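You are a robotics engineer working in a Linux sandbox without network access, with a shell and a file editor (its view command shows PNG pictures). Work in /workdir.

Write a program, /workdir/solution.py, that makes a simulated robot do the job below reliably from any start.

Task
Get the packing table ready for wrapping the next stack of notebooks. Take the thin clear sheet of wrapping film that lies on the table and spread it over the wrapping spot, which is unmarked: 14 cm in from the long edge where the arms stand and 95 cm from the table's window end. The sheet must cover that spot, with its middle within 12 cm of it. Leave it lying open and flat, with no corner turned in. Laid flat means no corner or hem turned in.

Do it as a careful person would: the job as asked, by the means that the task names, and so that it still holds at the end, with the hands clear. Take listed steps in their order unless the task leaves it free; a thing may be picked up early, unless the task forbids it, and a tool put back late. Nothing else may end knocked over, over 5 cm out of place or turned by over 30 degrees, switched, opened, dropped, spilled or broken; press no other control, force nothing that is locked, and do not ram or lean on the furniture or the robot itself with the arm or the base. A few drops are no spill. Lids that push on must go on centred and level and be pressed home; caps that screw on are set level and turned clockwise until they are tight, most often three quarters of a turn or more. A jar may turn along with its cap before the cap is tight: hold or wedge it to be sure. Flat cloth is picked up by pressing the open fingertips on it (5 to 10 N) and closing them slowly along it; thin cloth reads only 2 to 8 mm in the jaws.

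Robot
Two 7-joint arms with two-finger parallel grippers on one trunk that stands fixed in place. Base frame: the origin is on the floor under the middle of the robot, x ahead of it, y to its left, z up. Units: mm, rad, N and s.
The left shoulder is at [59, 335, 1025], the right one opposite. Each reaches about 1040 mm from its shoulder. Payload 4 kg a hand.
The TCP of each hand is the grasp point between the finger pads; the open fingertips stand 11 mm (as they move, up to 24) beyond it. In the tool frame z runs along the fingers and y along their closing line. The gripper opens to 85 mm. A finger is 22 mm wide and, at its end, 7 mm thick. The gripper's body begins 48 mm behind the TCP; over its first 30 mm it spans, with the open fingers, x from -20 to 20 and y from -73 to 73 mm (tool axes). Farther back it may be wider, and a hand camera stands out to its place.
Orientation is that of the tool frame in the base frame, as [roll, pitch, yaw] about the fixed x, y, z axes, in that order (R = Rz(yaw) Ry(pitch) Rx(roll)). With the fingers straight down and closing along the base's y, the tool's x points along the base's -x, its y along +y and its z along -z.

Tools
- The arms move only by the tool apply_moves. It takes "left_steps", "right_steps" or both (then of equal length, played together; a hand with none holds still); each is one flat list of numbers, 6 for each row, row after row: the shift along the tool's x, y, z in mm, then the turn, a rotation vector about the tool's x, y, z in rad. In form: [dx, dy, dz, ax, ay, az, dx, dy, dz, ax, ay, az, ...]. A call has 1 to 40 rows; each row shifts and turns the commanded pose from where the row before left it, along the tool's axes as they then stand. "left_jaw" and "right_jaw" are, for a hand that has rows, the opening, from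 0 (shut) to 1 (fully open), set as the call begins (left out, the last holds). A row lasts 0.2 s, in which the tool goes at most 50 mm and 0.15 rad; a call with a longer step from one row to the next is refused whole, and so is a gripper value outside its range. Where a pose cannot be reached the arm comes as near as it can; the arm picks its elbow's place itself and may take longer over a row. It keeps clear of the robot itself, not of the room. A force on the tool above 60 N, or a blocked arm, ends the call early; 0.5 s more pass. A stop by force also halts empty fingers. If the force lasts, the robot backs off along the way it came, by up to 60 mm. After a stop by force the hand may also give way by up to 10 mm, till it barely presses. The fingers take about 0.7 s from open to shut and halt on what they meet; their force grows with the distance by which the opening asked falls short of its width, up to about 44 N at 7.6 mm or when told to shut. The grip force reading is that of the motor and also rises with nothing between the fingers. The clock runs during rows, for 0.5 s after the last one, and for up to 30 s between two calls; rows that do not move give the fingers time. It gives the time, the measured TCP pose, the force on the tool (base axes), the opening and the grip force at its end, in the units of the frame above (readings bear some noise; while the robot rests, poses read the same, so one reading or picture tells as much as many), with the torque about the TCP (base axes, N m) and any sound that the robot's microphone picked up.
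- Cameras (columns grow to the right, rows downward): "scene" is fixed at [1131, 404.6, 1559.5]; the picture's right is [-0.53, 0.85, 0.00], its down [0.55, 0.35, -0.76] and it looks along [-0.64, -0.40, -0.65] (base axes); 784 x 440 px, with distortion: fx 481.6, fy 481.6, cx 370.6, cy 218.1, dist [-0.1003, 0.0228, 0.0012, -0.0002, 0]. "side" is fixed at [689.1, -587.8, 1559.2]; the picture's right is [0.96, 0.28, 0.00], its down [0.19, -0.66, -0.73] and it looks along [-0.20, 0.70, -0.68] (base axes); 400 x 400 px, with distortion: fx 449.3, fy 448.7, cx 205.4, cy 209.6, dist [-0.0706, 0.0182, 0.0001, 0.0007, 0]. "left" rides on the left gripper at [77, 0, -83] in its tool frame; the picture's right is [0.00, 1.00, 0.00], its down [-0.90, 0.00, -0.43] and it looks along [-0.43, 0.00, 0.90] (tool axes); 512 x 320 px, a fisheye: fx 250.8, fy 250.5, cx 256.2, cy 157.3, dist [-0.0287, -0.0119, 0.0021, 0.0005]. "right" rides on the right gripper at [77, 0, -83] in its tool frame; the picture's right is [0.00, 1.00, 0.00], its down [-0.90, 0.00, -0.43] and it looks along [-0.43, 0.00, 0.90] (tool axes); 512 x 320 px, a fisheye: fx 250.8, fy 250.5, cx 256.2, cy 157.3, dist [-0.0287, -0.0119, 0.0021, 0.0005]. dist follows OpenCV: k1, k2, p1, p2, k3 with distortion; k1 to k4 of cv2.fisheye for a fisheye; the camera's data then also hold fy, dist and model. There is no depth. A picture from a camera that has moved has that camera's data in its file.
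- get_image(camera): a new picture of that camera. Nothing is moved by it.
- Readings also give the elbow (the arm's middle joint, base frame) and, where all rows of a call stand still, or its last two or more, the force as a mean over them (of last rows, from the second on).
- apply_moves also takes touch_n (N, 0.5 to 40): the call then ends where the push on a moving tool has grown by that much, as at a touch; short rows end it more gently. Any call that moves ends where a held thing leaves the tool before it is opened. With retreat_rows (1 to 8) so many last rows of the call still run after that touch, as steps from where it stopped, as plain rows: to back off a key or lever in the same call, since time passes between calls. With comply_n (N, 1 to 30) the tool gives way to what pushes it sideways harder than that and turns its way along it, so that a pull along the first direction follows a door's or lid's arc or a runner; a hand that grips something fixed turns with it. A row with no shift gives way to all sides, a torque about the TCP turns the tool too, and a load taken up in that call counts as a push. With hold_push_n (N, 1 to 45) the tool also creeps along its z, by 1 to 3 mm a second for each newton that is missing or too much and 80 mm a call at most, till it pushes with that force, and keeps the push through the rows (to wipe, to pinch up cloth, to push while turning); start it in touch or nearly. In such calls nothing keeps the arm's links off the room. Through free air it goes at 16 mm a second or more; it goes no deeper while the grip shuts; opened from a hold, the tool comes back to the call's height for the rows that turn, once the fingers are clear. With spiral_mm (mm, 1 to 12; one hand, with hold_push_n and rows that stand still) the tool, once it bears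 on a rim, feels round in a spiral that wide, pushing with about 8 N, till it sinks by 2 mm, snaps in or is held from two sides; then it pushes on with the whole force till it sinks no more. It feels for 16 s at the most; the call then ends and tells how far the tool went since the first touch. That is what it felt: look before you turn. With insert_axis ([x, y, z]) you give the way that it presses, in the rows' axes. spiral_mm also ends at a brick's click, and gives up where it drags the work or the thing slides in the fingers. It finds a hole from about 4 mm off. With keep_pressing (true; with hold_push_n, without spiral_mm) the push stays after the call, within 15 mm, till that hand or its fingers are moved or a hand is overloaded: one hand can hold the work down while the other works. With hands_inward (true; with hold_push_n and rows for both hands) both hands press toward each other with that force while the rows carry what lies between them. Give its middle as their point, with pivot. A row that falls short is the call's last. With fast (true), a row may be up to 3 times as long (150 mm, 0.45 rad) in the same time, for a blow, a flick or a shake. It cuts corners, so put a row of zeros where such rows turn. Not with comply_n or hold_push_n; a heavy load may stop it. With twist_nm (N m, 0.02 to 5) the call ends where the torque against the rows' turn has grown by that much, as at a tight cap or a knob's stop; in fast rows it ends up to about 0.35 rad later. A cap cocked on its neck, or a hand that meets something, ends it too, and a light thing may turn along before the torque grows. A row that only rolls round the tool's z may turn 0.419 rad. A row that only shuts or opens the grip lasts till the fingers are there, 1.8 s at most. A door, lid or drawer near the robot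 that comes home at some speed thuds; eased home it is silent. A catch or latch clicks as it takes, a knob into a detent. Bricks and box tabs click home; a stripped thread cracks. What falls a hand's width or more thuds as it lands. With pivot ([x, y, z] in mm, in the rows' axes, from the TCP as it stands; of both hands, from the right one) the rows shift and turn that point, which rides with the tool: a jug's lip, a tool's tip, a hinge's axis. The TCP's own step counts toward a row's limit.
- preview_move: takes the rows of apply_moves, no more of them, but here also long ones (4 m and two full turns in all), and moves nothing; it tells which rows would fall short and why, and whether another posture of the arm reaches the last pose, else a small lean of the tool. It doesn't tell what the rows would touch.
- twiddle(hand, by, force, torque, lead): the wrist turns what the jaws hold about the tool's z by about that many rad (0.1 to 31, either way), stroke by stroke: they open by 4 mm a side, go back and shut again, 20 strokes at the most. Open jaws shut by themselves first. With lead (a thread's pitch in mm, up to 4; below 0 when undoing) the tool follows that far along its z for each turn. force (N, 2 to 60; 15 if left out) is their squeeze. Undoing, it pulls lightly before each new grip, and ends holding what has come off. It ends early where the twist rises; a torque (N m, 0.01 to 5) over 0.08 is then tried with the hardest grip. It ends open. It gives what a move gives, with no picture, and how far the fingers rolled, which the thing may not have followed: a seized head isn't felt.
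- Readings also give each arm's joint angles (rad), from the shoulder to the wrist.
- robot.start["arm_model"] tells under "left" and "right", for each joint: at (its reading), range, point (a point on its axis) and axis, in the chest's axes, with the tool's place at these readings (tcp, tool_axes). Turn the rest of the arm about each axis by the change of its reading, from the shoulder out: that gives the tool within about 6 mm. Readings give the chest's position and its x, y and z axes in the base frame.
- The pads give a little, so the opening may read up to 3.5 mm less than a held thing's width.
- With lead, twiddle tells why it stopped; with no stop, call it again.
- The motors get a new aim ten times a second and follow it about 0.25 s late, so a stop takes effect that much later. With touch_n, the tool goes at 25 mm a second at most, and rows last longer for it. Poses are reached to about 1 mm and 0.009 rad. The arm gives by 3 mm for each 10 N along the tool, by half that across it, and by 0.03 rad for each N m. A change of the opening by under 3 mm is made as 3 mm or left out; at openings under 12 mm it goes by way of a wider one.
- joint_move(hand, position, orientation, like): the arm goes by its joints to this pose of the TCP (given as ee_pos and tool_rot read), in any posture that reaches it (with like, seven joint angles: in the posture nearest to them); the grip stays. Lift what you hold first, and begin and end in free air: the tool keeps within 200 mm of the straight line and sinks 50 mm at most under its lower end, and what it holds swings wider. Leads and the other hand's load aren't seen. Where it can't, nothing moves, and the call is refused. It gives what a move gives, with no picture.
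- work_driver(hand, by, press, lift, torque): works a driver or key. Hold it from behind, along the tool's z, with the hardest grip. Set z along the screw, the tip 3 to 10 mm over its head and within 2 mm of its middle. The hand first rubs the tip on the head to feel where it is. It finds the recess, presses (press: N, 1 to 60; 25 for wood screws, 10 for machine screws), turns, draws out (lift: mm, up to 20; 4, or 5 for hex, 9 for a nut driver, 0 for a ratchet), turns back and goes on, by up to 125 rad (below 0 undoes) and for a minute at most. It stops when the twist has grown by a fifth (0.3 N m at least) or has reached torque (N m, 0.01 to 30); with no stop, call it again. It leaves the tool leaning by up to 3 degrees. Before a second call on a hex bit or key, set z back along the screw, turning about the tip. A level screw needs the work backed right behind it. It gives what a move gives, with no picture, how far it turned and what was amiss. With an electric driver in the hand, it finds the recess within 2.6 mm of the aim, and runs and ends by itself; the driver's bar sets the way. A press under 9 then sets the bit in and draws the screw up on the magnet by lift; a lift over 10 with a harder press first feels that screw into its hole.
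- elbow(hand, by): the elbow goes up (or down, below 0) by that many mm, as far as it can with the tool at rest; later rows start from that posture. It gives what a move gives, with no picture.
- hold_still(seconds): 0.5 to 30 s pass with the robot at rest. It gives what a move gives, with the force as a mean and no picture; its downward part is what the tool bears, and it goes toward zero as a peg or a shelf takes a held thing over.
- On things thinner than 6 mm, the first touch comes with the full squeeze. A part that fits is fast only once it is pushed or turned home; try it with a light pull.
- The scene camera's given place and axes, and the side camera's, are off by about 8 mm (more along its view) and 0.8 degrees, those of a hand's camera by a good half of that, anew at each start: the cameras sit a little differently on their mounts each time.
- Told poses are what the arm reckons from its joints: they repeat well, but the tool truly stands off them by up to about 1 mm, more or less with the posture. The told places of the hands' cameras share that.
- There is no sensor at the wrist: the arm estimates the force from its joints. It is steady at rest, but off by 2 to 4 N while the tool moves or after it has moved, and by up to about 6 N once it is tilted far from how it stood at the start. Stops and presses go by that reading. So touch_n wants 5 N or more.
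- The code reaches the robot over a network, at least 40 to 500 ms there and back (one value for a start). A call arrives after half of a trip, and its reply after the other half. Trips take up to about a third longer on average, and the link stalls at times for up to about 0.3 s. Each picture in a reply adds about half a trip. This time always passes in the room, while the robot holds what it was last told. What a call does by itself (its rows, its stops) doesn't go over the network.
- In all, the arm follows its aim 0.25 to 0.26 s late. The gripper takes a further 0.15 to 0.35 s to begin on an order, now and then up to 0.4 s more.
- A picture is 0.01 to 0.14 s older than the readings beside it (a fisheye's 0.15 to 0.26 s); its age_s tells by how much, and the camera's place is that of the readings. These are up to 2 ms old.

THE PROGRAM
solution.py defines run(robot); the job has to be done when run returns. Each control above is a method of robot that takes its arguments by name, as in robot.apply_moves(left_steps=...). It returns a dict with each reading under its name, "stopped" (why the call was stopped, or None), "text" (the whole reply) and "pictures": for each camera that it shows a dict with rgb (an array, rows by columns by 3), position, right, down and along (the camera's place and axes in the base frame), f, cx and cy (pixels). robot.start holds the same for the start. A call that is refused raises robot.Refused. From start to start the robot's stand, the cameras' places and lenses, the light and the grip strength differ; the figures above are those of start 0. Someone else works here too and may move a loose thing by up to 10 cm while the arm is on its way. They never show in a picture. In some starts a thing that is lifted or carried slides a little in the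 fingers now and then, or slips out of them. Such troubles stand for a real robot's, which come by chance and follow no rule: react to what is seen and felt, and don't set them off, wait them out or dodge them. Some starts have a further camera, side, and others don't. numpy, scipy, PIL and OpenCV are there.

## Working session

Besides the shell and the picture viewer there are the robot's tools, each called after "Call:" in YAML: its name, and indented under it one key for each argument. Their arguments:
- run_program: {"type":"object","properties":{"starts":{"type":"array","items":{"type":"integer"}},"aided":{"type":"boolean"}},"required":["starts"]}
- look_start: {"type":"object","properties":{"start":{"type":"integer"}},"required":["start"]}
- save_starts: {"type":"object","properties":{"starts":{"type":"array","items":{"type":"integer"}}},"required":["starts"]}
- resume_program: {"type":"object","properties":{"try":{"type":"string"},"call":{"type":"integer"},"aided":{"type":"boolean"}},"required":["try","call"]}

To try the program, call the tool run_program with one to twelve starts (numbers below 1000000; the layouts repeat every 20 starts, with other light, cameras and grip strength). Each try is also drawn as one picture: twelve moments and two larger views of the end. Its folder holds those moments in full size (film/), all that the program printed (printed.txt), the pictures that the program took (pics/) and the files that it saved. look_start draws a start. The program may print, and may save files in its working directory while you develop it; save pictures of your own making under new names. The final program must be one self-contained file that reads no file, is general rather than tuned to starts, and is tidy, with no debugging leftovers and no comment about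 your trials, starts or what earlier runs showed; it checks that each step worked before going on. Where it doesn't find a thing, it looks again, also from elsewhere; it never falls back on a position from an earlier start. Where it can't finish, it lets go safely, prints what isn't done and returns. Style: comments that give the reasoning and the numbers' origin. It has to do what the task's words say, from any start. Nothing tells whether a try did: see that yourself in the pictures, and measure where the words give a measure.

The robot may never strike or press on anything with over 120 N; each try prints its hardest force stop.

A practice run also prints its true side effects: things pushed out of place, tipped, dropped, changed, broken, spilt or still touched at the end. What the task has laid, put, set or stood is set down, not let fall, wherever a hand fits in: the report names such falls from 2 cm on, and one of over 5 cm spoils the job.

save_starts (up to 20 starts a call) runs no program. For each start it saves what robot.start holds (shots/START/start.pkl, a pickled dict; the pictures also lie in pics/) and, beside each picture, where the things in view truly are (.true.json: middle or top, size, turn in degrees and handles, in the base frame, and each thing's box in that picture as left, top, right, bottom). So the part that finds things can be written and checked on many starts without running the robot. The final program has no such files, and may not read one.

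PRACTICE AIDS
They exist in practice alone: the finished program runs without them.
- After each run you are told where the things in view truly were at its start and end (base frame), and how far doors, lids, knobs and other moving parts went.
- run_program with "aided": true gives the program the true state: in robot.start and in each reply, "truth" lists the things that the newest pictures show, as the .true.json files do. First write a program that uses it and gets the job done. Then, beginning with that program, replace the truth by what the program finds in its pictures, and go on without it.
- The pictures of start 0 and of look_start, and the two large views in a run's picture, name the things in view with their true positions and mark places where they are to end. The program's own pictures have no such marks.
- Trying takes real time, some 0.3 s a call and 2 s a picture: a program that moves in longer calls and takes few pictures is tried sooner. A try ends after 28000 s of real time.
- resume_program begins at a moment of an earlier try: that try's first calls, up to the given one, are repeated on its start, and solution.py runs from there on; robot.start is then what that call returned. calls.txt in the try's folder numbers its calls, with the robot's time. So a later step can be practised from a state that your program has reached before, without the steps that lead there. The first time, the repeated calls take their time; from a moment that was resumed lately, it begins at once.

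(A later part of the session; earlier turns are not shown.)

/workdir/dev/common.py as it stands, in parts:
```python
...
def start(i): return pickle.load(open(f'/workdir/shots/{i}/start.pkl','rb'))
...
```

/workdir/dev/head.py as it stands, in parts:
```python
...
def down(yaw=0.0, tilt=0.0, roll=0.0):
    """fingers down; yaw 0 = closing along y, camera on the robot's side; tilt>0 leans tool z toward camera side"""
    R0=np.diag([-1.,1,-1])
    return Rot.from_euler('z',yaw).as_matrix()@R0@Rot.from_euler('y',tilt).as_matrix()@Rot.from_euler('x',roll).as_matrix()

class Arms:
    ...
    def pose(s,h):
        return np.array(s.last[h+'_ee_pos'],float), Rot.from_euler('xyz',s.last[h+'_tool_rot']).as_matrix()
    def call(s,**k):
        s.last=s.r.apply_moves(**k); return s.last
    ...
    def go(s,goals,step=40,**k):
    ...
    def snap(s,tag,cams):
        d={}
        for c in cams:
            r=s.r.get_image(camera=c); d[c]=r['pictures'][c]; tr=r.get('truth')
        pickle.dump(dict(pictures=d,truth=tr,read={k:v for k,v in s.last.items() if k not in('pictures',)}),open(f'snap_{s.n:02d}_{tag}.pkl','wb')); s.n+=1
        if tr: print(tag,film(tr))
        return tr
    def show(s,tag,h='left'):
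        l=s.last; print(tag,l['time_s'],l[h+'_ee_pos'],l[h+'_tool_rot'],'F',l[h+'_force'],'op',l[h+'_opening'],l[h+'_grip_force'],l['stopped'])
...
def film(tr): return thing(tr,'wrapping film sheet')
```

Call:
run_program:
  starts: [0,9]
  aided: true

```text
start 0: the program ran to its end; ended at 19 s after 18 calls; force stops 0; side effects: none; picture: runs/003_start0/film.png
truly, at the start (base frame, mm): wrapping film sheet middle [721.0, 354.0, 900.0], its own corners [[612.0, 533.0, 900.0], [576.0, 201.0, 900.0], [831.0, 174.0, 900.0], [867.0, 506.0, 900.0]], 100% lying open; wrapping spot top [669.0, -38.0, 900.0], turned -94.0 degrees; notebook cover middle [644.0, -369.0, 995.0], turned to -0.0 degrees (shut 0.0, open 185.0); spiral notebook middle [642.0, -369.0, 991.0], turned 175.0 degrees; notebook cover middle [644.0, -368.0, 979.0], turned to -0.0 degrees (shut 0.0, open 185.0); spiral notebook middle [643.0, -368.0, 975.0], turned 175.0 degrees; notebook cover middle [651.0, -370.0, 987.0], turned to -0.0 degrees (shut 0.0, open 185.0); spiral notebook middle [653.0, -370.0, 983.0], turned 176.0 degrees; notebook cover middle [647.0, -368.0, 971.0], turned to -0.0 degrees (shut 0.0, open 185.0); notebook cover middle [644.0, -367.0, 963.0], turned to -0.0 degrees (shut 0.0, open 185.0); spiral notebook middle [642.0, -367.0, 959.0], turned 175.0 degrees; spiral notebook middle [649.0, -368.0, 967.0], turned 175.0 degrees; notebook cover middle [650.0, -349.0, 947.0], turned to -0.0 degrees (shut 0.0, open 185.0); spiral notebook middle [650.0, -351.0, 943.0], turned 82.0 degrees; notebook cover middle [647.0, -368.0, 955.0], turned to -0.0 degrees (shut 0.0, open 185.0); spiral notebook middle [650.0, -350.0, 935.0], turned 81.0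 degrees
truly, at the end (base frame, mm): wrapping film sheet middle [721.0, 354.0, 900.0], its own corners [[612.0, 533.0, 900.0], [576.0, 201.0, 900.0], [831.0, 174.0, 900.0], [867.0, 506.0, 900.0]], 100% lying open; wrapping spot top [669.0, -38.0, 900.0], turned -94.0 degrees; notebook cover middle [925.0, 155.0, 947.0], turned to -0.0 degrees (shut 0.0, open 185.0); spiral notebook middle [925.0, 157.0, 943.0], turned -88.0 degrees; notebook cover middle [923.0, 151.0, 939.0], turned to -0.0 degrees (shut 0.0, open 185.0); notebook cover middle [902.0, 91.0, 955.0], turned to -0.0 degrees (shut 0.0, open 185.0); spiral notebook middle [923.0, 149.0, 935.0], turned -87.0 degrees; notebook cover middle [923.0, 152.0, 931.0], turned to -0.0 degrees (shut 0.0, open 185.0); spiral notebook middle [923.0, 154.0, 927.0], turned -89.0 degrees; spiral notebook middle [903.0, 90.0, 951.0], turned -66.0 degrees; notebook cover middle [921.0, 150.0, 923.0], turned to -0.0 degrees (shut 0.0, open 185.0); spiral notebook middle [921.0, 148.0, 919.0], turned -90.0 degrees; notebook cover middle [919.0, 139.0, 915.0], turned to -0.0 degrees (shut 0.0, open 185.0); spiral notebook middle [919.0, 141.0, 911.0], turned -90.0 degrees; notebook cover middle [920.0, 146.0, 907.0], turned to -0.0 degrees (shut 0.0, open 185.0); spiral notebook middle [920.0, 144.0, 903.0], turned -87.0 degrees
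truly, parts that move: notebook cover turns from 0 (shut) to 185 (open) degrees: -0 at the start, -0 to -0 on the way, -0 at the end; notebook cover turns from 0 (shut) to 185 (open) degrees: -0 at the start, -0 to -0 on the way, -0 at the end; notebook cover turns from 0 (shut) to 185 (open) degrees: -0 at the start, -0 to -0 on the way, -0 at the end; notebook cover turns from 0 (shut) to 185 (open) degrees: -0 at the start, -0 to -0 on the way, -0 at the end; notebook cover turns from 0 (shut) to 185 (open) degrees: -0 at the start, -0 to -0 on the way, -0 at the end; notebook cover turns from 0 (shut) to 185 (open) degrees: -0 at the start, -0 to -0 on the way, -0 at the end; notebook cover turns from 0 (shut) to 185 (open) degrees: -0 at the start, -0 to -0 on the way, -0 at the end; notebook cover turns from 0 (shut) to 185 (open) degrees: -0 at the start, -0 to -0 on the way, -0 at the end
[[867.0, 506.0, 900.0], [612.0, 533.0, 900.0], [576.0, 201.0, 900.0], [831.0, 174.0, 900.0]], 'top_z': 900.0, 'own_corners': [[612.0, 533.0, 900.0], [576.0, 201.0, 900.0], [831.0, 174.0, 900.0], [867.0, 506.0, 900.0]], 'lies_open': 1.0}
v 15.0 [685.8, 217.2, 1074.4] [3.126, -0.019, -1.855] F [0.4, -1.6, -2.0] op 85.0 0.0 None
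[0.169, 1.035, 0.01, 0.059, -0.03, 2.065, 1.679] []
v {'name': 'wrapping film sheet', 'centre': [721.0, 354.0, 900.0], 'corners': [[867.0, 506.0, 900.0], [612.0, 533.0, 900.0], [576.0, 201.0, 900.0], [831.0, 174.0, 900.0]], 'top_z': 900.0, 'own_corners': [[612.0, 533.0, 900.0], [576.0, 201.0, 900.0], [831.0, 174.0, 900.0], [867.0, 506.0, 900.0]], 'lies_open': 1.0}
v 16.5 [685.9, 218.8, 1075.1] [3.128, -0.017, -1.873] F [0.2, -1.6, -1.1] op 85.0 0.1 None
[0.166, 1.037, 0.01, 0.051, -0.03, 2.068, 1.698] []
v {'name': 'wrapping film sheet', 'centre': [721.0, 354.0, 900.0], 'corners': [[867.0, 506.0, 900.0], [612.0, 533.0, 900.0], [576.0, 201.0, 900.0], [831.0, 174.0, 900.0]], 'top_z': 900.0, 'own_corners': [[612.0, 533.0, 900.0], [576.0, 201.0, 900.0], [831.0, 174.0, 900.0], [867.0, 506.0, 900.0]], 'lies_open': 1.0}
v 18.4 [688.1, 244.6, 1077.8] [3.133, -0.021, -2.128] F [-0.9, 0.1, -0.6] op 85.0 0.1 None
[0.126, 1.021, 0.005, 0.077, -0.023, 2.059, 1.995] []
v {'name': 'wrapping film sheet', 'centre': [721.0, 354.0, 900.0], 'corners': [[867.0, 506.0, 900.0], [612.0, 533.0, 900.0], [576.0, 201.0, 900.0], [831.0, 174.0, 900.0]], 'top_z': 900.0, 'own_corners': [[612.0, 533.0, 900.0], [576.0, 201.0, 900.0], [831.0, 174.0, 900.0], [867.0, 506.0, 900.0]], 'lies_open': 1.0}
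time_s: 18.4
left_ee_pos: [688.1, 244.6, 1077.8]
left_tool_rot: [3.133, -0.021, -2.128]
left_force: [-0.9, 0.1, -0.6]
left_moment: [0.02, -0.2, 0.05]
left_opening: 85.0
left_grip_force: 0.1
left_joint angles: [0.126, 1.021, 0.005, 0.077, -0.023, 2.059, 1.995]
left_elbow: [417.0, 290.0, 1243.7]
left hand out of reach, approached as far as the arm can: row 3 (row 3: joint 6 at its end (1 is at the shoulder); short by 13.0 mm and 0.122 rad)
right_ee_pos: [354.2, -127.3, 1164.7]
right_tool_rot: [3.142, 0.0, 3.14]
right_force: [0.1, -2.3, 1.4]
right_moment: [0.32, -0.1, 0.14]
right_opening: 85.0
right_grip_force: 0.1
right_joint angles: [0.602, 0.105, 0.003, 1.367, 0.0, 1.669, 2.541]
right_elbow: [99.8, -309.0, 1443.0]
left joints allow a turn about the tool's z of: [1.047, -5.061]
chest position: [0.0, 0.1, 1024.8]
chest axes: [[1.0, 0.0, 0.0], [0.0, 1.0, 0.0], [0.0, 0.0, 1.0]]

start 9: the program ran to its end; ended at 21 s after 18 calls; force stops 0; side effects: none; picture: runs/003_start9/film.png
truly, at the start (base frame, mm): wrapping film sheet middle [689.0, 312.0, 900.0], its own corners [[573.0, 488.0, 900.0], [549.0, 155.0, 900.0], [805.0, 137.0, 900.0], [828.0, 470.0, 900.0]], 100% lying open; wrapping spot top [651.0, -81.0, 900.0], turned -92.0 degrees; notebook cover middle [639.0, -413.0, 995.0], turned to -0.0 degrees (shut 0.0, open 185.0); spiral notebook middle [637.0, -413.0, 991.0], turned 178.0 degrees; notebook cover middle [639.0, -412.0, 979.0], turned to -0.0 degrees (shut 0.0, open 185.0); spiral notebook middle [637.0, -412.0, 975.0], turned 178.0 degrees; notebook cover middle [646.0, -413.0, 987.0], turned to -0.0 degrees (shut 0.0, open 185.0); spiral notebook middle [647.0, -413.0, 983.0], turned 178.0 degrees; notebook cover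 middle [638.0, -411.0, 963.0], turned to -0.0 degrees (shut 0.0, open 185.0); spiral notebook middle [637.0, -411.0, 959.0], turned 177.0 degrees; notebook cover middle [644.0, -392.0, 947.0], turned to -0.0 degrees (shut 0.0, open 185.0); spiral notebook middle [643.0, -412.0, 967.0], turned 177.0 degrees
truly, at the end (base frame, mm): wrapping film sheet middle [689.0, 312.0, 900.0], its own corners [[573.0, 488.0, 900.0], [549.0, 155.0, 900.0], [805.0, 137.0, 900.0], [828.0, 470.0, 900.0]], 100% lying open; wrapping spot top [651.0, -81.0, 900.0], turned -92.0 degrees; notebook cover middle [900.0, 122.0, 947.0], turned to -0.0 degrees (shut 0.0, open 185.0); spiral notebook middle [899.0, 124.0, 943.0], turned -86.0 degrees; notebook cover middle [898.0, 118.0, 939.0], turned to -0.0 degrees (shut 0.0, open 185.0); notebook cover middle [897.0, 119.0, 931.0], turned to -0.0 degrees (shut 0.0, open 185.0); spiral notebook middle [898.0, 116.0, 935.0], turned -85.0 degrees; spiral notebook middle [897.0, 121.0, 927.0], turned -86.0 degrees; notebook cover middle [896.0, 116.0, 923.0], turned to -0.0 degrees (shut 0.0, open 185.0); spiral notebook middle [896.0, 114.0, 919.0], turned -88.0 degrees; notebook cover middle [894.0, 106.0, 915.0], turned to -0.0 degrees (shut 0.0, open 185.0); notebook cover middle [895.0, 112.0, 907.0], turned to -0.0 degrees (shut 0.0, open 185.0); spiral notebook middle [894.0, 107.0, 911.0], turned -88.0 degrees; spiral notebook middle [895.0, 111.0, 903.0], turned -85.0 degrees; notebook cover middle [879.0, 57.0, 955.0], turned to -0.0 degrees (shut 0.0, open 185.0); spiral notebook middle [880.0, 56.0, 951.0], turned -64.0 degrees
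truly, parts that move: notebook cover turns from 0 (shut) to 185 (open) degrees: -0 at the start, -0 to -0 on the way, -0 at the end; notebook cover turns from 0 (shut) to 185 (open) degrees: -0 at the start, -0 to -0 on the way, -0 at the end; notebook cover turns from 0 (shut) to 185 (open) degrees: -0 at the start, -0 to -0 on the way, -0 at the end; notebook cover turns from 0 (shut) to 185 (open) degrees: -0 at the start, -0 to -0 on the way, -0 at the end; notebook cover turns from 0 (shut) to 185 (open) degrees: -0 at the start, -0 to -0 on the way, -0 at the end; notebook cover turns from 0 (shut) to 185 (open) degrees: -0 at the start, -0 to -0 on the way, -0 at the end; notebook cover turns from 0 (shut) to 185 (open) degrees: -0 at the start, -0 to -0 on the way, -0 at the end; notebook cover turns from 0 (shut) to 185 (open) degrees: -0 at the start, -0 to -0 on the way, -0 at the end
0, 470.0, 900.0], [573.0, 488.0, 900.0], [549.0, 155.0, 900.0], [805.0, 137.0, 900.0]], 'top_z': 900.0, 'own_corners': [[573.0, 488.0, 900.0], [549.0, 155.0, 900.0], [805.0, 137.0, 900.0], [828.0, 470.0, 900.0]], 'lies_open': 1.0}
v 12.6 [688.3, 158.5, 1053.9] [-3.142, 0.014, -1.573] F [-0.7, -0.4, -0.2] op 85.1 0.1 None
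[0.269, 1.075, -0.101, 0.042, 0.113, 2.026, 1.306] []
v {'name': 'wrapping film sheet', 'centre': [689.0, 312.0, 900.0], 'corners': [[828.0, 470.0, 900.0], [573.0, 488.0, 900.0], [549.0, 155.0, 900.0], [805.0, 137.0, 900.0]], 'top_z': 900.0, 'own_corners': [[573.0, 488.0, 900.0], [549.0, 155.0, 900.0], [805.0, 137.0, 900.0], [828.0, 470.0, 900.0]], 'lies_open': 1.0}
v 16.5 [689.8, 206.0, 1081.8] [-3.131, 0.012, -2.054] F [0.2, -0.6, -0.4] op 85.1 0.0 None
[0.195, 1.038, -0.101, 0.03, 0.11, 2.059, 1.861] []
v {'name': 'wrapping film sheet', 'centre': [689.0, 312.0, 900.0], 'corners': [[828.0, 470.0, 900.0], [573.0, 488.0, 900.0], [549.0, 155.0, 900.0], [805.0, 137.0, 900.0]], 'top_z': 900.0, 'own_corners': [[573.0, 488.0, 900.0], [549.0, 155.0, 900.0], [805.0, 137.0, 900.0], [828.0, 470.0, 900.0]], 'lies_open': 1.0}
v 20.7 [688.5, 317.9, 1089.8] [3.14, 0.01, 3.063] F [-1.2, -1.8, -0.8] op 85.1 0.1 None
[-0.075, 0.993, -1.056, 0.239, 0.944, 2.007, 3.067] []
v {'name': 'wrapping film sheet', 'centre': [689.0, 312.0, 900.0], 'corners': [[828.0, 470.0, 900.0], [573.0, 488.0, 900.0], [549.0, 155.0, 900.0], [805.0, 137.0, 900.0]], 'top_z': 900.0, 'own_corners': [[573.0, 488.0, 900.0], [549.0, 155.0, 900.0], [805.0, 137.0, 900.0], [828.0, 470.0, 900.0]], 'lies_open': 1.0}
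time_s: 20.7
left_ee_pos: [688.5, 317.9, 1089.8]
left_tool_rot: [3.14, 0.01, 3.063]
left_force: [-1.2, -1.8, -0.8]
left_moment: [0.09, -0.34, -0.2]
left_opening: 85.1
left_grip_force: 0.1
left_joint angles: [-0.075, 0.993, -1.056, 0.239, 0.944, 2.007, 3.067]
left_elbow: [407.8, 364.9, 1258.8]
left hand out of reach, approached as far as the arm can: row 10 (row 10: joint 7 at its end (1 is at the shoulder); short by 10.0 mm and 0.105 rad)
right_ee_pos: [345.7, -149.2, 1175.1]
right_tool_rot: [-3.141, 0.0, -3.142]
right_force: [-0.1, 0.7, -0.9]
right_moment: [-0.08, -0.08, 0.1]
right_opening: 85.1
right_grip_force: 0.0
right_joint angles: [0.55, 0.063, -0.012, 1.381, 0.0, 1.698, 2.58]
right_elbow: [85.0, -321.0, 1445.0]
left joints allow a turn about the tool's z of: [0.0, -6.109]
chest position: [-0.1, -0.1, 1024.7]
chest axes: [[1.0, 0.0, 0.0], [0.0, 1.0, 0.0], [0.0, 0.0, 1.0]]
```

```bash
cd /workdir; ls runs/003_start0 runs/003_start0/pics; cat runs/003_start0/calls.txt | cut -c1-150 | head; grep '^v [0-9]' runs/003_start0/printed.txt; python3 - <<'EOF'
import sys; sys.path.insert(0,'dev')
from common import *
rows=[]
for d in ['003_start0','003_start9']:
    fs=sorted(glob.glob(f'runs/{d}/**/snap*.pkl',recursive=True))
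    ims=[pickle.load(open(f,'rb'))['pictures']['left']['rgb'] for f in fs]
    rows+= [np.hstack([ims[k] for k in (0,1,3)]),np.hstack([ims[k] for k in (4,7,8)])]
cv2.imwrite('dev/a.png',np.vstack(rows)[...,::-1])
EOF
```

```text
runs/003_start0:
calls.txt
film
film.png
pics
printed.txt
snap_00_v.pkl
snap_01_v.pkl
snap_02_v.pkl
snap_03_v.pkl
snap_04_v.pkl
snap_05_v.pkl
snap_06_v.pkl
snap_07_v.pkl
snap_08_v.pkl
solution.py

runs/003_start0/pics:
000_left.json
000_left.png
000_right.json
000_right.png
000_scene.json
000_scene.png
000_side.json
000_side.png
002_left.json
002_left.png
005_left.json
005_left.png
007_left.json
007_left.png
009_left.json
009_left.png
012_left.json
012_left.png
014_left.json
014_left.png
016_left.json
016_left.png
018_left.json
018_left.png
021_left.json
021_left.png
1 2.8 s apply_moves
2 3.1 s get_image
3 5.1 s apply_moves
4 5.5 s get_image
5 7.1 s apply_moves
6 7.4 s get_image
7 8.8 s apply_moves
8 9.1 s get_image
9 12.1 s apply_moves
10 12.4 s get_image
v 2.8 [511.8, 270.2, 1175.6] [-3.141, -0.183, -3.14] F [-0.4, 0.3, -0.8] op 85.0 0.1 None
v 5.1 [519.5, 273.7, 1171.1] [-3.136, -0.189, -3.14] F [0.3, 0.3, -1.0] op 85.0 0.1 None
v 7.1 [523.7, 275.1, 1168.9] [-3.137, -0.187, -3.14] F [1.8, -1.4, -0.2] op 85.0 0.0 None
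v 8.8 [553.4, 272.8, 1161.2] [3.129, -0.162, -2.948] F [-0.6, -0.9, -0.7] op 85.0 0.1 None
v 12.1 [685.6, 218.2, 1074.6] [3.128, -0.03, -1.862] F [-1.4, -0.8, -2.3] op 85.0 0.1 None
v 13.6 [685.4, 216.8, 1074.0] [3.126, -0.03, -1.864] F [0.1, -0.8, -1.6] op 85.0 0.1 None
v 15.0 [685.8, 217.2, 1074.4] [3.126, -0.019, -1.855] F [0.4, -1.6, -2.0] op 85.0 0.0 None
v 16.5 [685.9, 218.8, 1075.1] [3.128, -0.017, -1.873] F [0.2, -1.6, -1.1] op 85.0 0.1 None
v 18.4 [688.1, 244.6, 1077.8] [3.133, -0.021, -2.128] F [-0.9, 0.1, -0.6] op 85.0 0.1 None
```

View /workdir/dev/a.png

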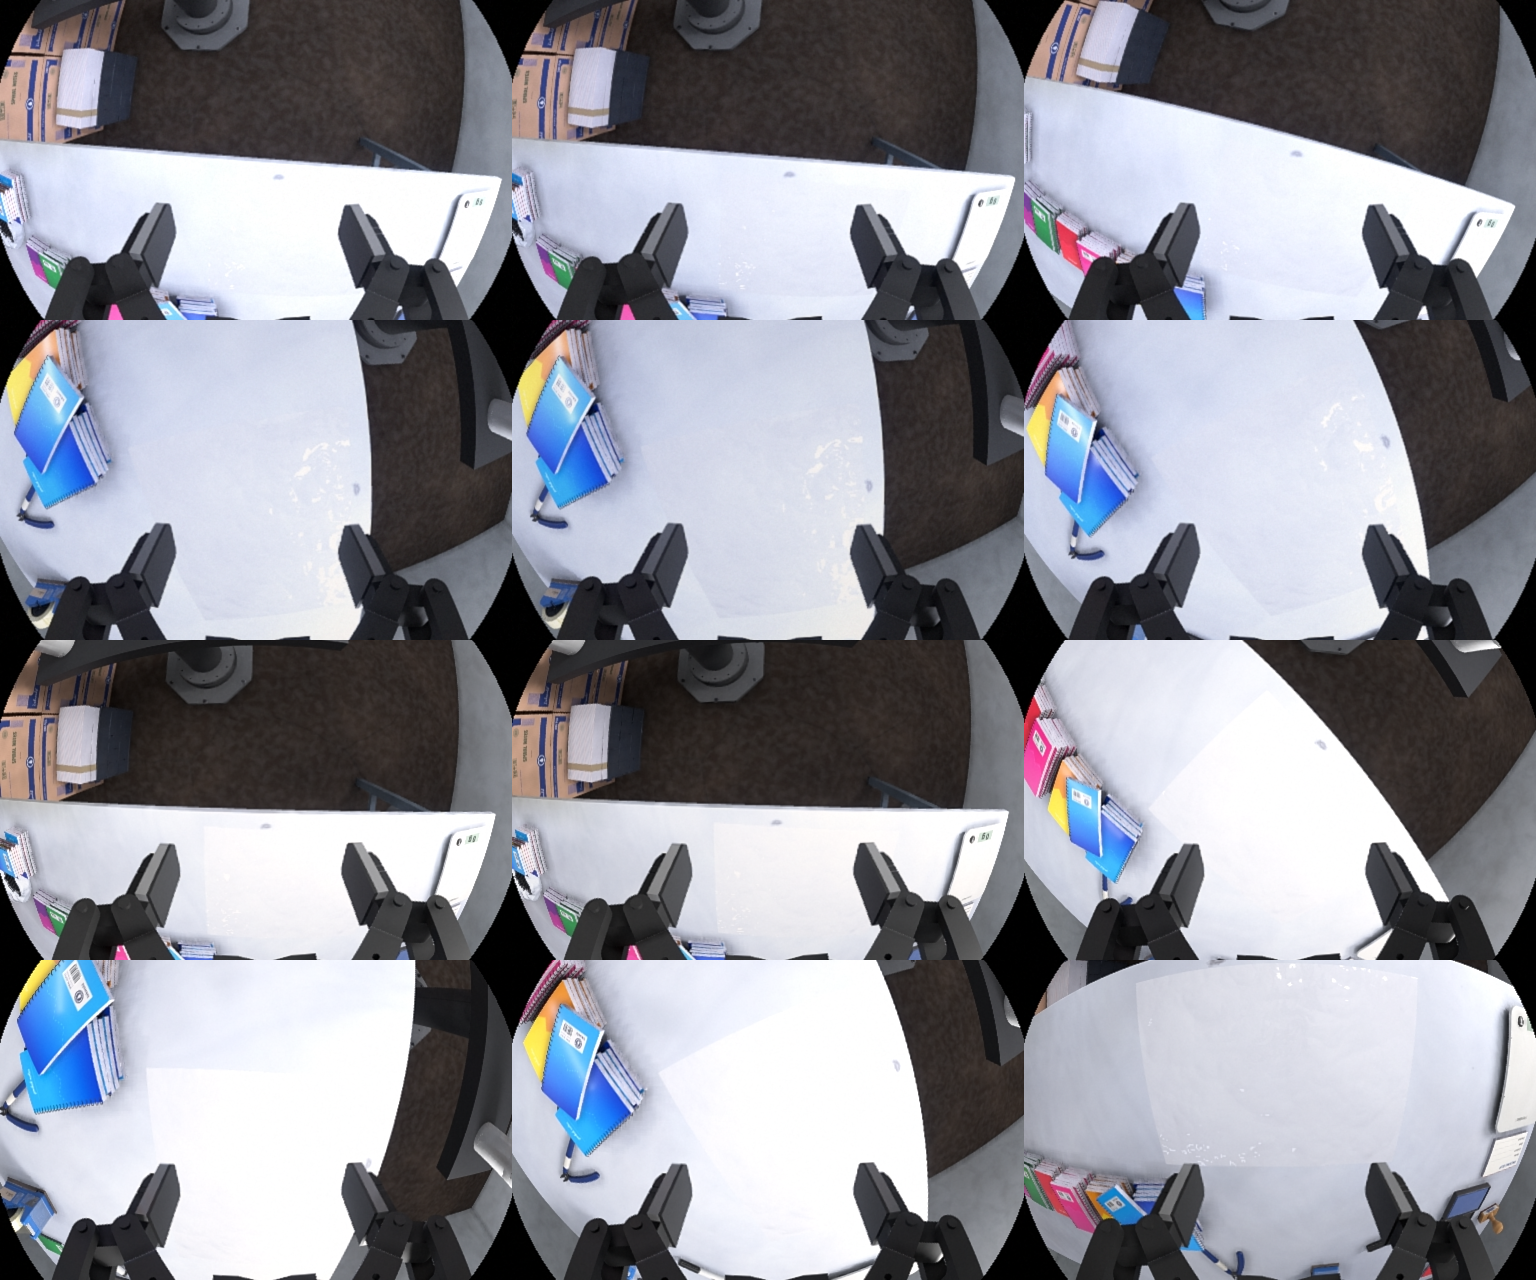

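```bash
cd /workdir; cat >> dev/head.py <<'EOF'
def fs(tr):
    f=film(tr)
    return None if f is None else (f['centre'],f['own_corners'],f['top_z'],f['lies_open'])
EOF
sed -i 's/if tr: print(tag,film(tr))/if tr: print(tag,fs(tr))/' dev/head.py
cat dev/head.py > solution.py; cat >> solution.py <<'EOF'
def run(robot):
    A=Arms(robot)
    f=film(robot.start['truth']); c=np.array(f['centre']); oc=np.array(f['own_corners'])
    lead=(oc[1]+oc[2])/2; u=(c-lead)/np.linalg.norm(c-lead)
    g=lead+u*30
    R=down(0)
    A.go({'left':((g[0],g[1],960),R)},left_jaw=0.5); A.show('above')
    A.go({'left':((g[0],g[1],935),R)}); A.show('above')
    A.go({'left':((g[0],g[1],900),R)},step=4,touch_n=6); A.show('touch')
    A.call(left_steps=[0]*6*5,hold_push_n=7); A.show('press')
    A.snap('pressed',['left','scene'])
    for j in (0.35,0.2,0.0):
        A.call(left_steps=[0]*6*3,hold_push_n=7,left_jaw=j); A.show('close')
    A.snap('closed',['left','scene'])
    p,_=A.pose('left')
    A.go({'left':(p+[0,0,25],R)},step=5); A.show('lift')
    A.snap('lifted',['left','scene','side'])
    A.go({'left':(p+[0,-200,25],R)},step=10); A.show('drag')
    A.snap('dragged',['left','scene','side'])
    A.go({'left':(p+[0,-220,3],R)},step=5); A.show('down')
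    A.call(left_steps=[0]*6*5,left_jaw=0.5); A.show('open')
    A.snap('opened',['left','scene','side'])
    A.go({'left':(p+[0,-220,120],R)},step=15); A.show('up')
    A.snap('up',['left','scene','side'])
EOF
cat > dev/mont.py <<'EOF'
import sys; sys.path.insert(0,'/workdir/dev')
from common import *
d=sys.argv[1]; cam=sys.argv[2]; ncol=int(sys.argv[3]) if len(sys.argv)>3 else 3
ims=[]
for f in sorted(glob.glob(f'/workdir/runs/{d}/snap*.pkl')):
    s=pickle.load(open(f,'rb'))
    for c in cam.split(','):
        if c in s['pictures']:
            im=s['pictures'][c]['rgb'].copy()
            im=cv2.resize(im,(int(im.shape[1]*320/im.shape[0]),320),interpolation=cv2.INTER_AREA)
            cv2.putText(im,f.split('snap_')[1][:-4],(5,15),0,0.5,(255,0,0),1); ims.append(im)
rows=[np.hstack(ims[i:i+ncol]) for i in range(0,len(ims),ncol)]
W=max(r.shape[1] for r in rows)
cv2.imwrite('/workdir/dev/a.png',np.vstack([np.pad(r,((0,0),(0,W-r.shape[1]),(0,0))) for r in rows])[...,::-1])
EOF
```

```text
(no output)
```

Call:
run_program:
  starts: [5]
  aided: true

```text
start 5: the program ran to its end; ended at 26 s after 28 calls; force stops 0; side effects: none; picture: runs/004_start5/film.png
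truly, at the start (base frame, mm): wrapping film sheet middle [646.0, 369.0, 900.0], its own corners [[515.0, 534.0, 900.0], [521.0, 200.0, 900.0], [777.0, 204.0, 900.0], [771.0, 538.0, 900.0]], 100% lying open; wrapping spot top [643.0, -26.0, 900.0], turned -87.0 degrees; notebook cover middle [659.0, -358.0, 995.0], turned to -0.0 degrees (shut 0.0, open 185.0); spiral notebook middle [657.0, -358.0, 991.0], turned -177.0 degrees; notebook cover middle [659.0, -357.0, 979.0], turned to -0.0 degrees (shut 0.0, open 185.0); spiral notebook middle [657.0, -357.0, 975.0], turned -177.0 degrees; notebook cover middle [666.0, -358.0, 987.0], turned to -0.0 degrees (shut 0.0, open 185.0); notebook cover middle [663.0, -337.0, 947.0], turned to -0.0 degrees (shut 0.0, open 185.0); spiral notebook middle [668.0, -357.0, 983.0], turned -177.0 degrees; notebook cover middle [659.0, -355.0, 963.0], turned to -0.0 degrees (shut 0.0, open 185.0); spiral notebook middle [657.0, -356.0, 959.0], turned -178.0 degrees; spiral notebook middle [662.0, -338.0, 943.0], turned 89.0 degrees; spiral notebook middle [663.0, -356.0, 967.0], turned -178.0 degrees; spiral notebook middle [662.0, -338.0, 935.0], turned 88.0 degrees; notebook cover middle [662.0, -355.0, 955.0], turned to -0.0 degrees (shut 0.0, open 185.0); notebook cover middle [662.0, -337.0, 931.0], turned to -0.0 degrees (shut 0.0, open 185.0)
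truly, at the end (base frame, mm): wrapping film sheet middle [646.0, 231.0, 903.0], its own corners [[515.0, 394.0, 900.0], [535.0, 65.0, 900.0], [759.0, 70.0, 937.0], [771.0, 398.0, 900.0]], 96% lying open; wrapping spot top [643.0, -26.0, 900.0], turned -87.0 degrees; notebook cover middle [858.0, 132.0, 955.0], turned to -0.0 degrees (shut 0.0, open 185.0); spiral notebook middle [859.0, 130.0, 951.0], turned -59.0 degrees; spiral notebook middle [875.0, 82.0, 943.0], turned -85.0 degrees; spiral notebook middle [874.0, 81.0, 927.0], turned -87.0 degrees; notebook cover middle [876.0, 80.0, 947.0], turned to -0.0 degrees (shut 0.0, open 185.0); notebook cover middle [876.0, 77.0, 939.0], turned to -0.0 degrees (shut 0.0, open 185.0); spiral notebook middle [876.0, 75.0, 935.0], turned -86.0 degrees; notebook cover middle [877.0, 78.0, 923.0], turned to -0.0 degrees (shut 0.0, open 185.0); spiral notebook middle [877.0, 76.0, 919.0], turned -84.0 degrees; spiral notebook middle [872.0, 191.0, 935.0], turned -80.0 degrees; spiral notebook middle [876.0, 76.0, 903.0], turned -87.0 degrees; notebook cover middle [871.0, 193.0, 939.0], turned to -0.0 degrees (shut 0.0, open 185.0); spiral notebook middle [871.0, 196.0, 927.0], turned -82.0 degrees; notebook cover middle [873.0, 198.0, 947.0], turned to -0.0 degrees (shut 0.0, open 185.0)
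truly, parts that move: notebook cover turns from 0 (shut) to 185 (open) degrees: -0 at the start, -0 to -0 on the way, -0 at the end; notebook cover turns from 0 (shut) to 185 (open) degrees: -0 at the start, -0 to -0 on the way, -0 at the end; notebook cover turns from 0 (shut) to 185 (open) degrees: -0 at the start, -0 to -0 on the way, -0 at the end; notebook cover turns from 0 (shut) to 185 (open) degrees: -0 at the start, -0 to -0 on the way, -0 at the end; notebook cover turns from 0 (shut) to 185 (open) degrees: -0 at the start, -0 to -0 on the way, -0 at the end; notebook cover turns from 0 (shut) to 185 (open) degrees: -0 at the start, -0 to -0 on the way, -0 at the end; notebook cover turns from 0 (shut) to 185 (open) degrees: -0 at the start, -0 to -0 on the way, -0 at the end; notebook cover turns from 0 (shut) to 185 (open) degrees: -0 at the start, -0 to -0 on the way, -0 at the end
above 2.4 [649.1, 231.7, 959.7] [-3.142, -0.004, 3.138] F [-2.0, 2.9, -1.2] op 42.2 0.1 None
above 3.2 [648.4, 232.2, 935.8] [3.141, 0.0, 3.14] F [-1.5, 2.1, -0.8] op 42.2 0.1 None
touch 5.0 [649.0, 232.5, 922.9] [3.141, 0.0, -3.134] F [-0.9, 2.2, 1.2] op 42.2 0.2 stopped in row 6 (left hand): the force on the tool changed by as much as was asked; the commanded pose now lies on the row's line, as far along as the tool got
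press 6.6 [649.1, 232.3, 922.8] [-3.142, 0.003, -3.135] F [-2.0, 3.0, 8.1] op 42.9 0.4 None
pressed ([646.0, 369.0, 900.0], [[516.0, 534.0, 900.0], [521.0, 200.0, 900.0], [777.0, 205.0, 900.0], [772.0, 538.0, 900.0]], 900.0, 1.0)
close 8.9 [648.8, 231.5, 924.3] [-3.14, 0.009, -3.136] F [-0.1, 2.6, 6.5] op 29.1 0.2 None
close 11.4 [649.4, 231.1, 924.9] [-3.136, 0.005, -3.135] F [-1.8, 1.2, 7.1] op 17.3 0.3 None
close 13.7 [649.1, 231.5, 924.8] [-3.142, 0.009, -3.135] F [-0.7, 2.3, 7.3] op 1.6 32.2 None
closed ([646.0, 349.0, 904.0], [[513.0, 510.0, 900.0], [551.0, 188.0, 947.0], [747.0, 191.0, 939.0], [769.0, 517.0, 900.0]], 947.0, 0.93)
lift 15.9 [648.8, 231.6, 945.0] [-3.138, 0.002, 3.14] F [-1.1, 0.7, 0.3] op 1.6 31.6 None
lifted ([646.0, 345.0, 908.0], [[514.0, 506.0, 900.0], [548.0, 187.0, 959.0], [751.0, 191.0, 956.0], [770.0, 511.0, 900.0]], 959.0, 0.92)
drag 19.7 [648.6, 118.9, 947.6] [3.141, -0.005, -3.142] F [-2.6, 1.7, -0.2] op 1.6 32.1 None
dragged ([646.0, 231.0, 907.0], [[516.0, 392.0, 900.0], [547.0, 69.0, 903.0], [750.0, 77.0, 959.0], [771.0, 395.0, 900.0]], 959.0, 0.92)
down 21.2 [649.1, 117.9, 947.8] [3.14, -0.005, -3.142] F [-2.6, 1.3, 0.2] op 1.6 31.9 None
open 23.4 [648.7, 118.4, 946.9] [-3.138, -0.004, -3.136] F [-0.6, 0.7, 0.6] op 42.2 0.1 None
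opened ([646.0, 231.0, 903.0], [[515.0, 394.0, 900.0], [535.0, 65.0, 900.0], [759.0, 70.0, 937.0], [771.0, 398.0, 900.0]], 937.0, 0.96)
up 24.9 [649.1, 117.6, 948.9] [-3.137, -0.004, -3.136] F [-2.0, 0.8, -0.4] op 42.2 0.1 None
up ([646.0, 231.0, 903.0], [[515.0, 394.0, 900.0], [535.0, 65.0, 900.0], [759.0, 70.0, 937.0], [771.0, 398.0, 900.0]], 937.0, 0.96)
```

```bash
cd /workdir; python3 dev/mont.py 004_start5 left,scene,side 3
```

```text
(no output)
```

View /workdir/dev/a.png

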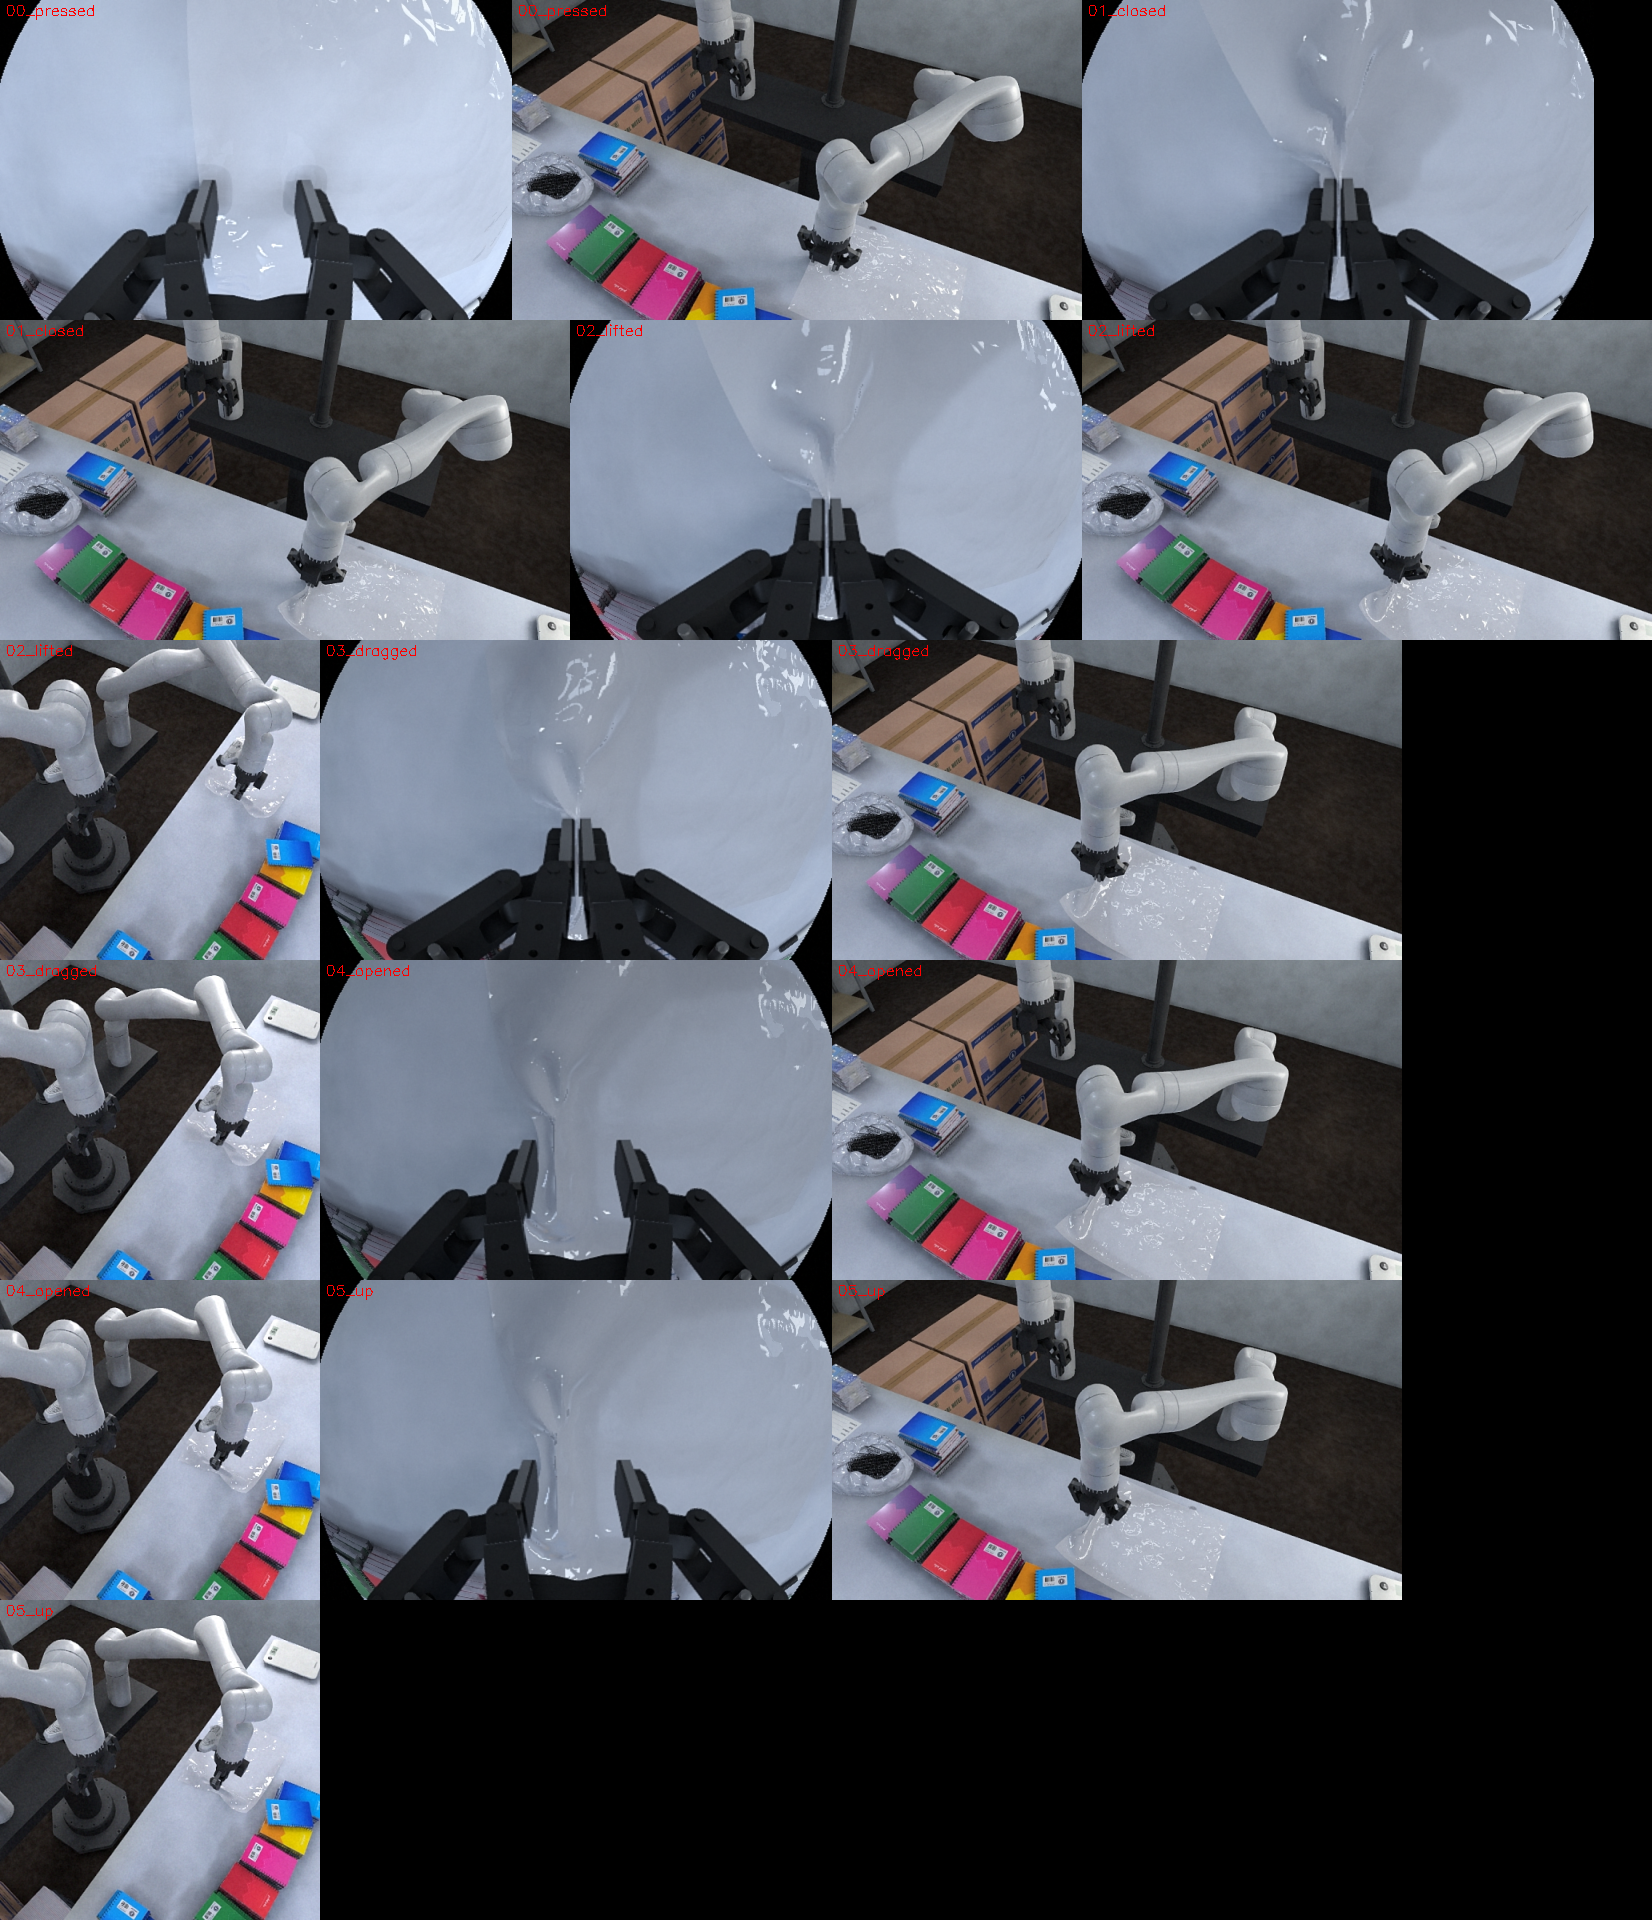

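```bash
cd /workdir; cat runs/004_start5/calls.txt | tail -14; python3 - <<'EOF'
import pickle
for n in ['03_dragged','05_up']:
    s=pickle.load(open(f'runs/004_start5/snap_{n}.pkl','rb')); print(s['read']['text'])
EOF
cat > dev/kin.py <<'EOF'
import numpy as np,pickle
from scipy.spatial.transform import Rotation as Rot
from scipy.optimize import least_squares
S=pickle.load(open('/workdir/shots/0/start.pkl','rb'))
def fk(h,q):
    m=S['arm_model'][h]; R=np.eye(3); t=np.zeros(3); pts=[]
    for a,p,q0,qi in zip(m['axis'],m['point'],m['at'],q):
        pts.append(R@p+t)
        r=Rot.from_rotvec(np.array(a)/np.linalg.norm(a)*(qi-q0)).as_matrix()
        t=t+R@(np.array(p)-r@p); R=R@r
    ch=np.array(S['chest position'])
    return R@m['tcp']+t+ch, R@np.array(m['tool_axes']).T, np.array(pts)+ch
def ik(h,p,R,q0=None):
    m=S['arm_model'][h]; rg=np.array(m['range']); q0=np.array(m['at'] if q0 is None else q0)
    def f(q):
        a,B,_=fk(h,q); return np.r_[a-p,300*Rot.from_matrix(B.T@R).as_rotvec(),0.3*(q-q0)]
    r=least_squares(f,np.clip(q0,rg[:,0]+.02,rg[:,1]-.02),bounds=(rg[:,0]+.01,rg[:,1]-.01))
    return r.x,np.linalg.norm(r.fun[:6])
EOF
```

```text
15 16.4 s get_image
16 19.7 s apply_moves
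17 19.9 s get_image
18 20.1 s get_image
19 20.3 s get_image
20 21.2 s apply_moves
21 23.4 s apply_moves
22 23.6 s get_image
23 23.8 s get_image
24 24.0 s get_image
25 24.9 s apply_moves
26 25.0 s get_image
27 25.2 s get_image
28 25.4 s get_image
time_s: 19.7
left_ee_pos: [648.6, 118.9, 947.6]
left_tool_rot: [3.141, -0.005, -3.142]
left_force: [-2.6, 1.7, -0.2]
left_moment: [-0.28, -0.17, 0.12]
left_opening: 1.6
left_grip_force: 32.1
left_joint angles: [3.063, -1.162, 1.677, 0.897, 1.182, 1.747, 2.311]
left_elbow: [443.9, 348.1, 1196.9]
left hand out of reach, approached as far as the arm can: row 13 (row 13: joint 1 at its end (1 is at the shoulder); short by 11.0 mm and 0.0 rad)
right_ee_pos: [437.7, -140.3, 1110.1]
right_tool_rot: [-3.141, 0.0, -3.141]
right_force: [-0.2, -0.3, -0.2]
right_moment: [0.11, -0.05, 0.09]
right_opening: 85.1
right_grip_force: 0.0
right_joint angles: [0.063, 0.311, -0.576, 1.332, 0.168, 1.545, 2.522]
right_elbow: [186.1, -328.9, 1426.1]
left joints allow a turn about the tool's z of: [0.698, -5.236]
chest position: [-0.1, -0.1, 1024.5]
chest axes: [[1.0, 0.0, 0.0], [0.0, 1.0, 0.0], [0.0, 0.0, 1.0]]
time_s: 24.9
left_ee_pos: [649.1, 117.6, 948.9]
left_tool_rot: [-3.137, -0.004, -3.136]
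left_force: [-2.0, 0.8, -0.4]
left_moment: [-0.2, -0.03, 0.1]
left_opening: 42.2
left_grip_force: 0.1
left_joint angles: [3.063, -1.162, 1.676, 0.894, 1.18, 1.744, 2.307]
left_elbow: [442.9, 348.0, 1198.1]
left hand out of reach, approached as far as the arm can: row 1 (row 1: joint 1 at its end (1 is at the shoulder); short by 13.0 mm and 0.0 rad)
right_ee_pos: [437.7, -140.3, 1110.0]
right_tool_rot: [-3.141, 0.0, -3.141]
right_force: [-0.1, -0.4, -0.2]
right_moment: [0.12, -0.08, 0.07]
right_opening: 85.1
right_grip_force: 0.0
right_joint angles: [0.063, 0.312, -0.576, 1.332, 0.168, 1.546, 2.522]
right_elbow: [186.1, -328.9, 1426.1]
left joints allow a turn about the tool's z of: [0.698, -5.236]
chest position: [-0.1, -0.1, 1024.5]
chest axes: [[1.0, 0.0, 0.0], [0.0, 1.0, 0.0], [0.0, 0.0, 1.0]]
```

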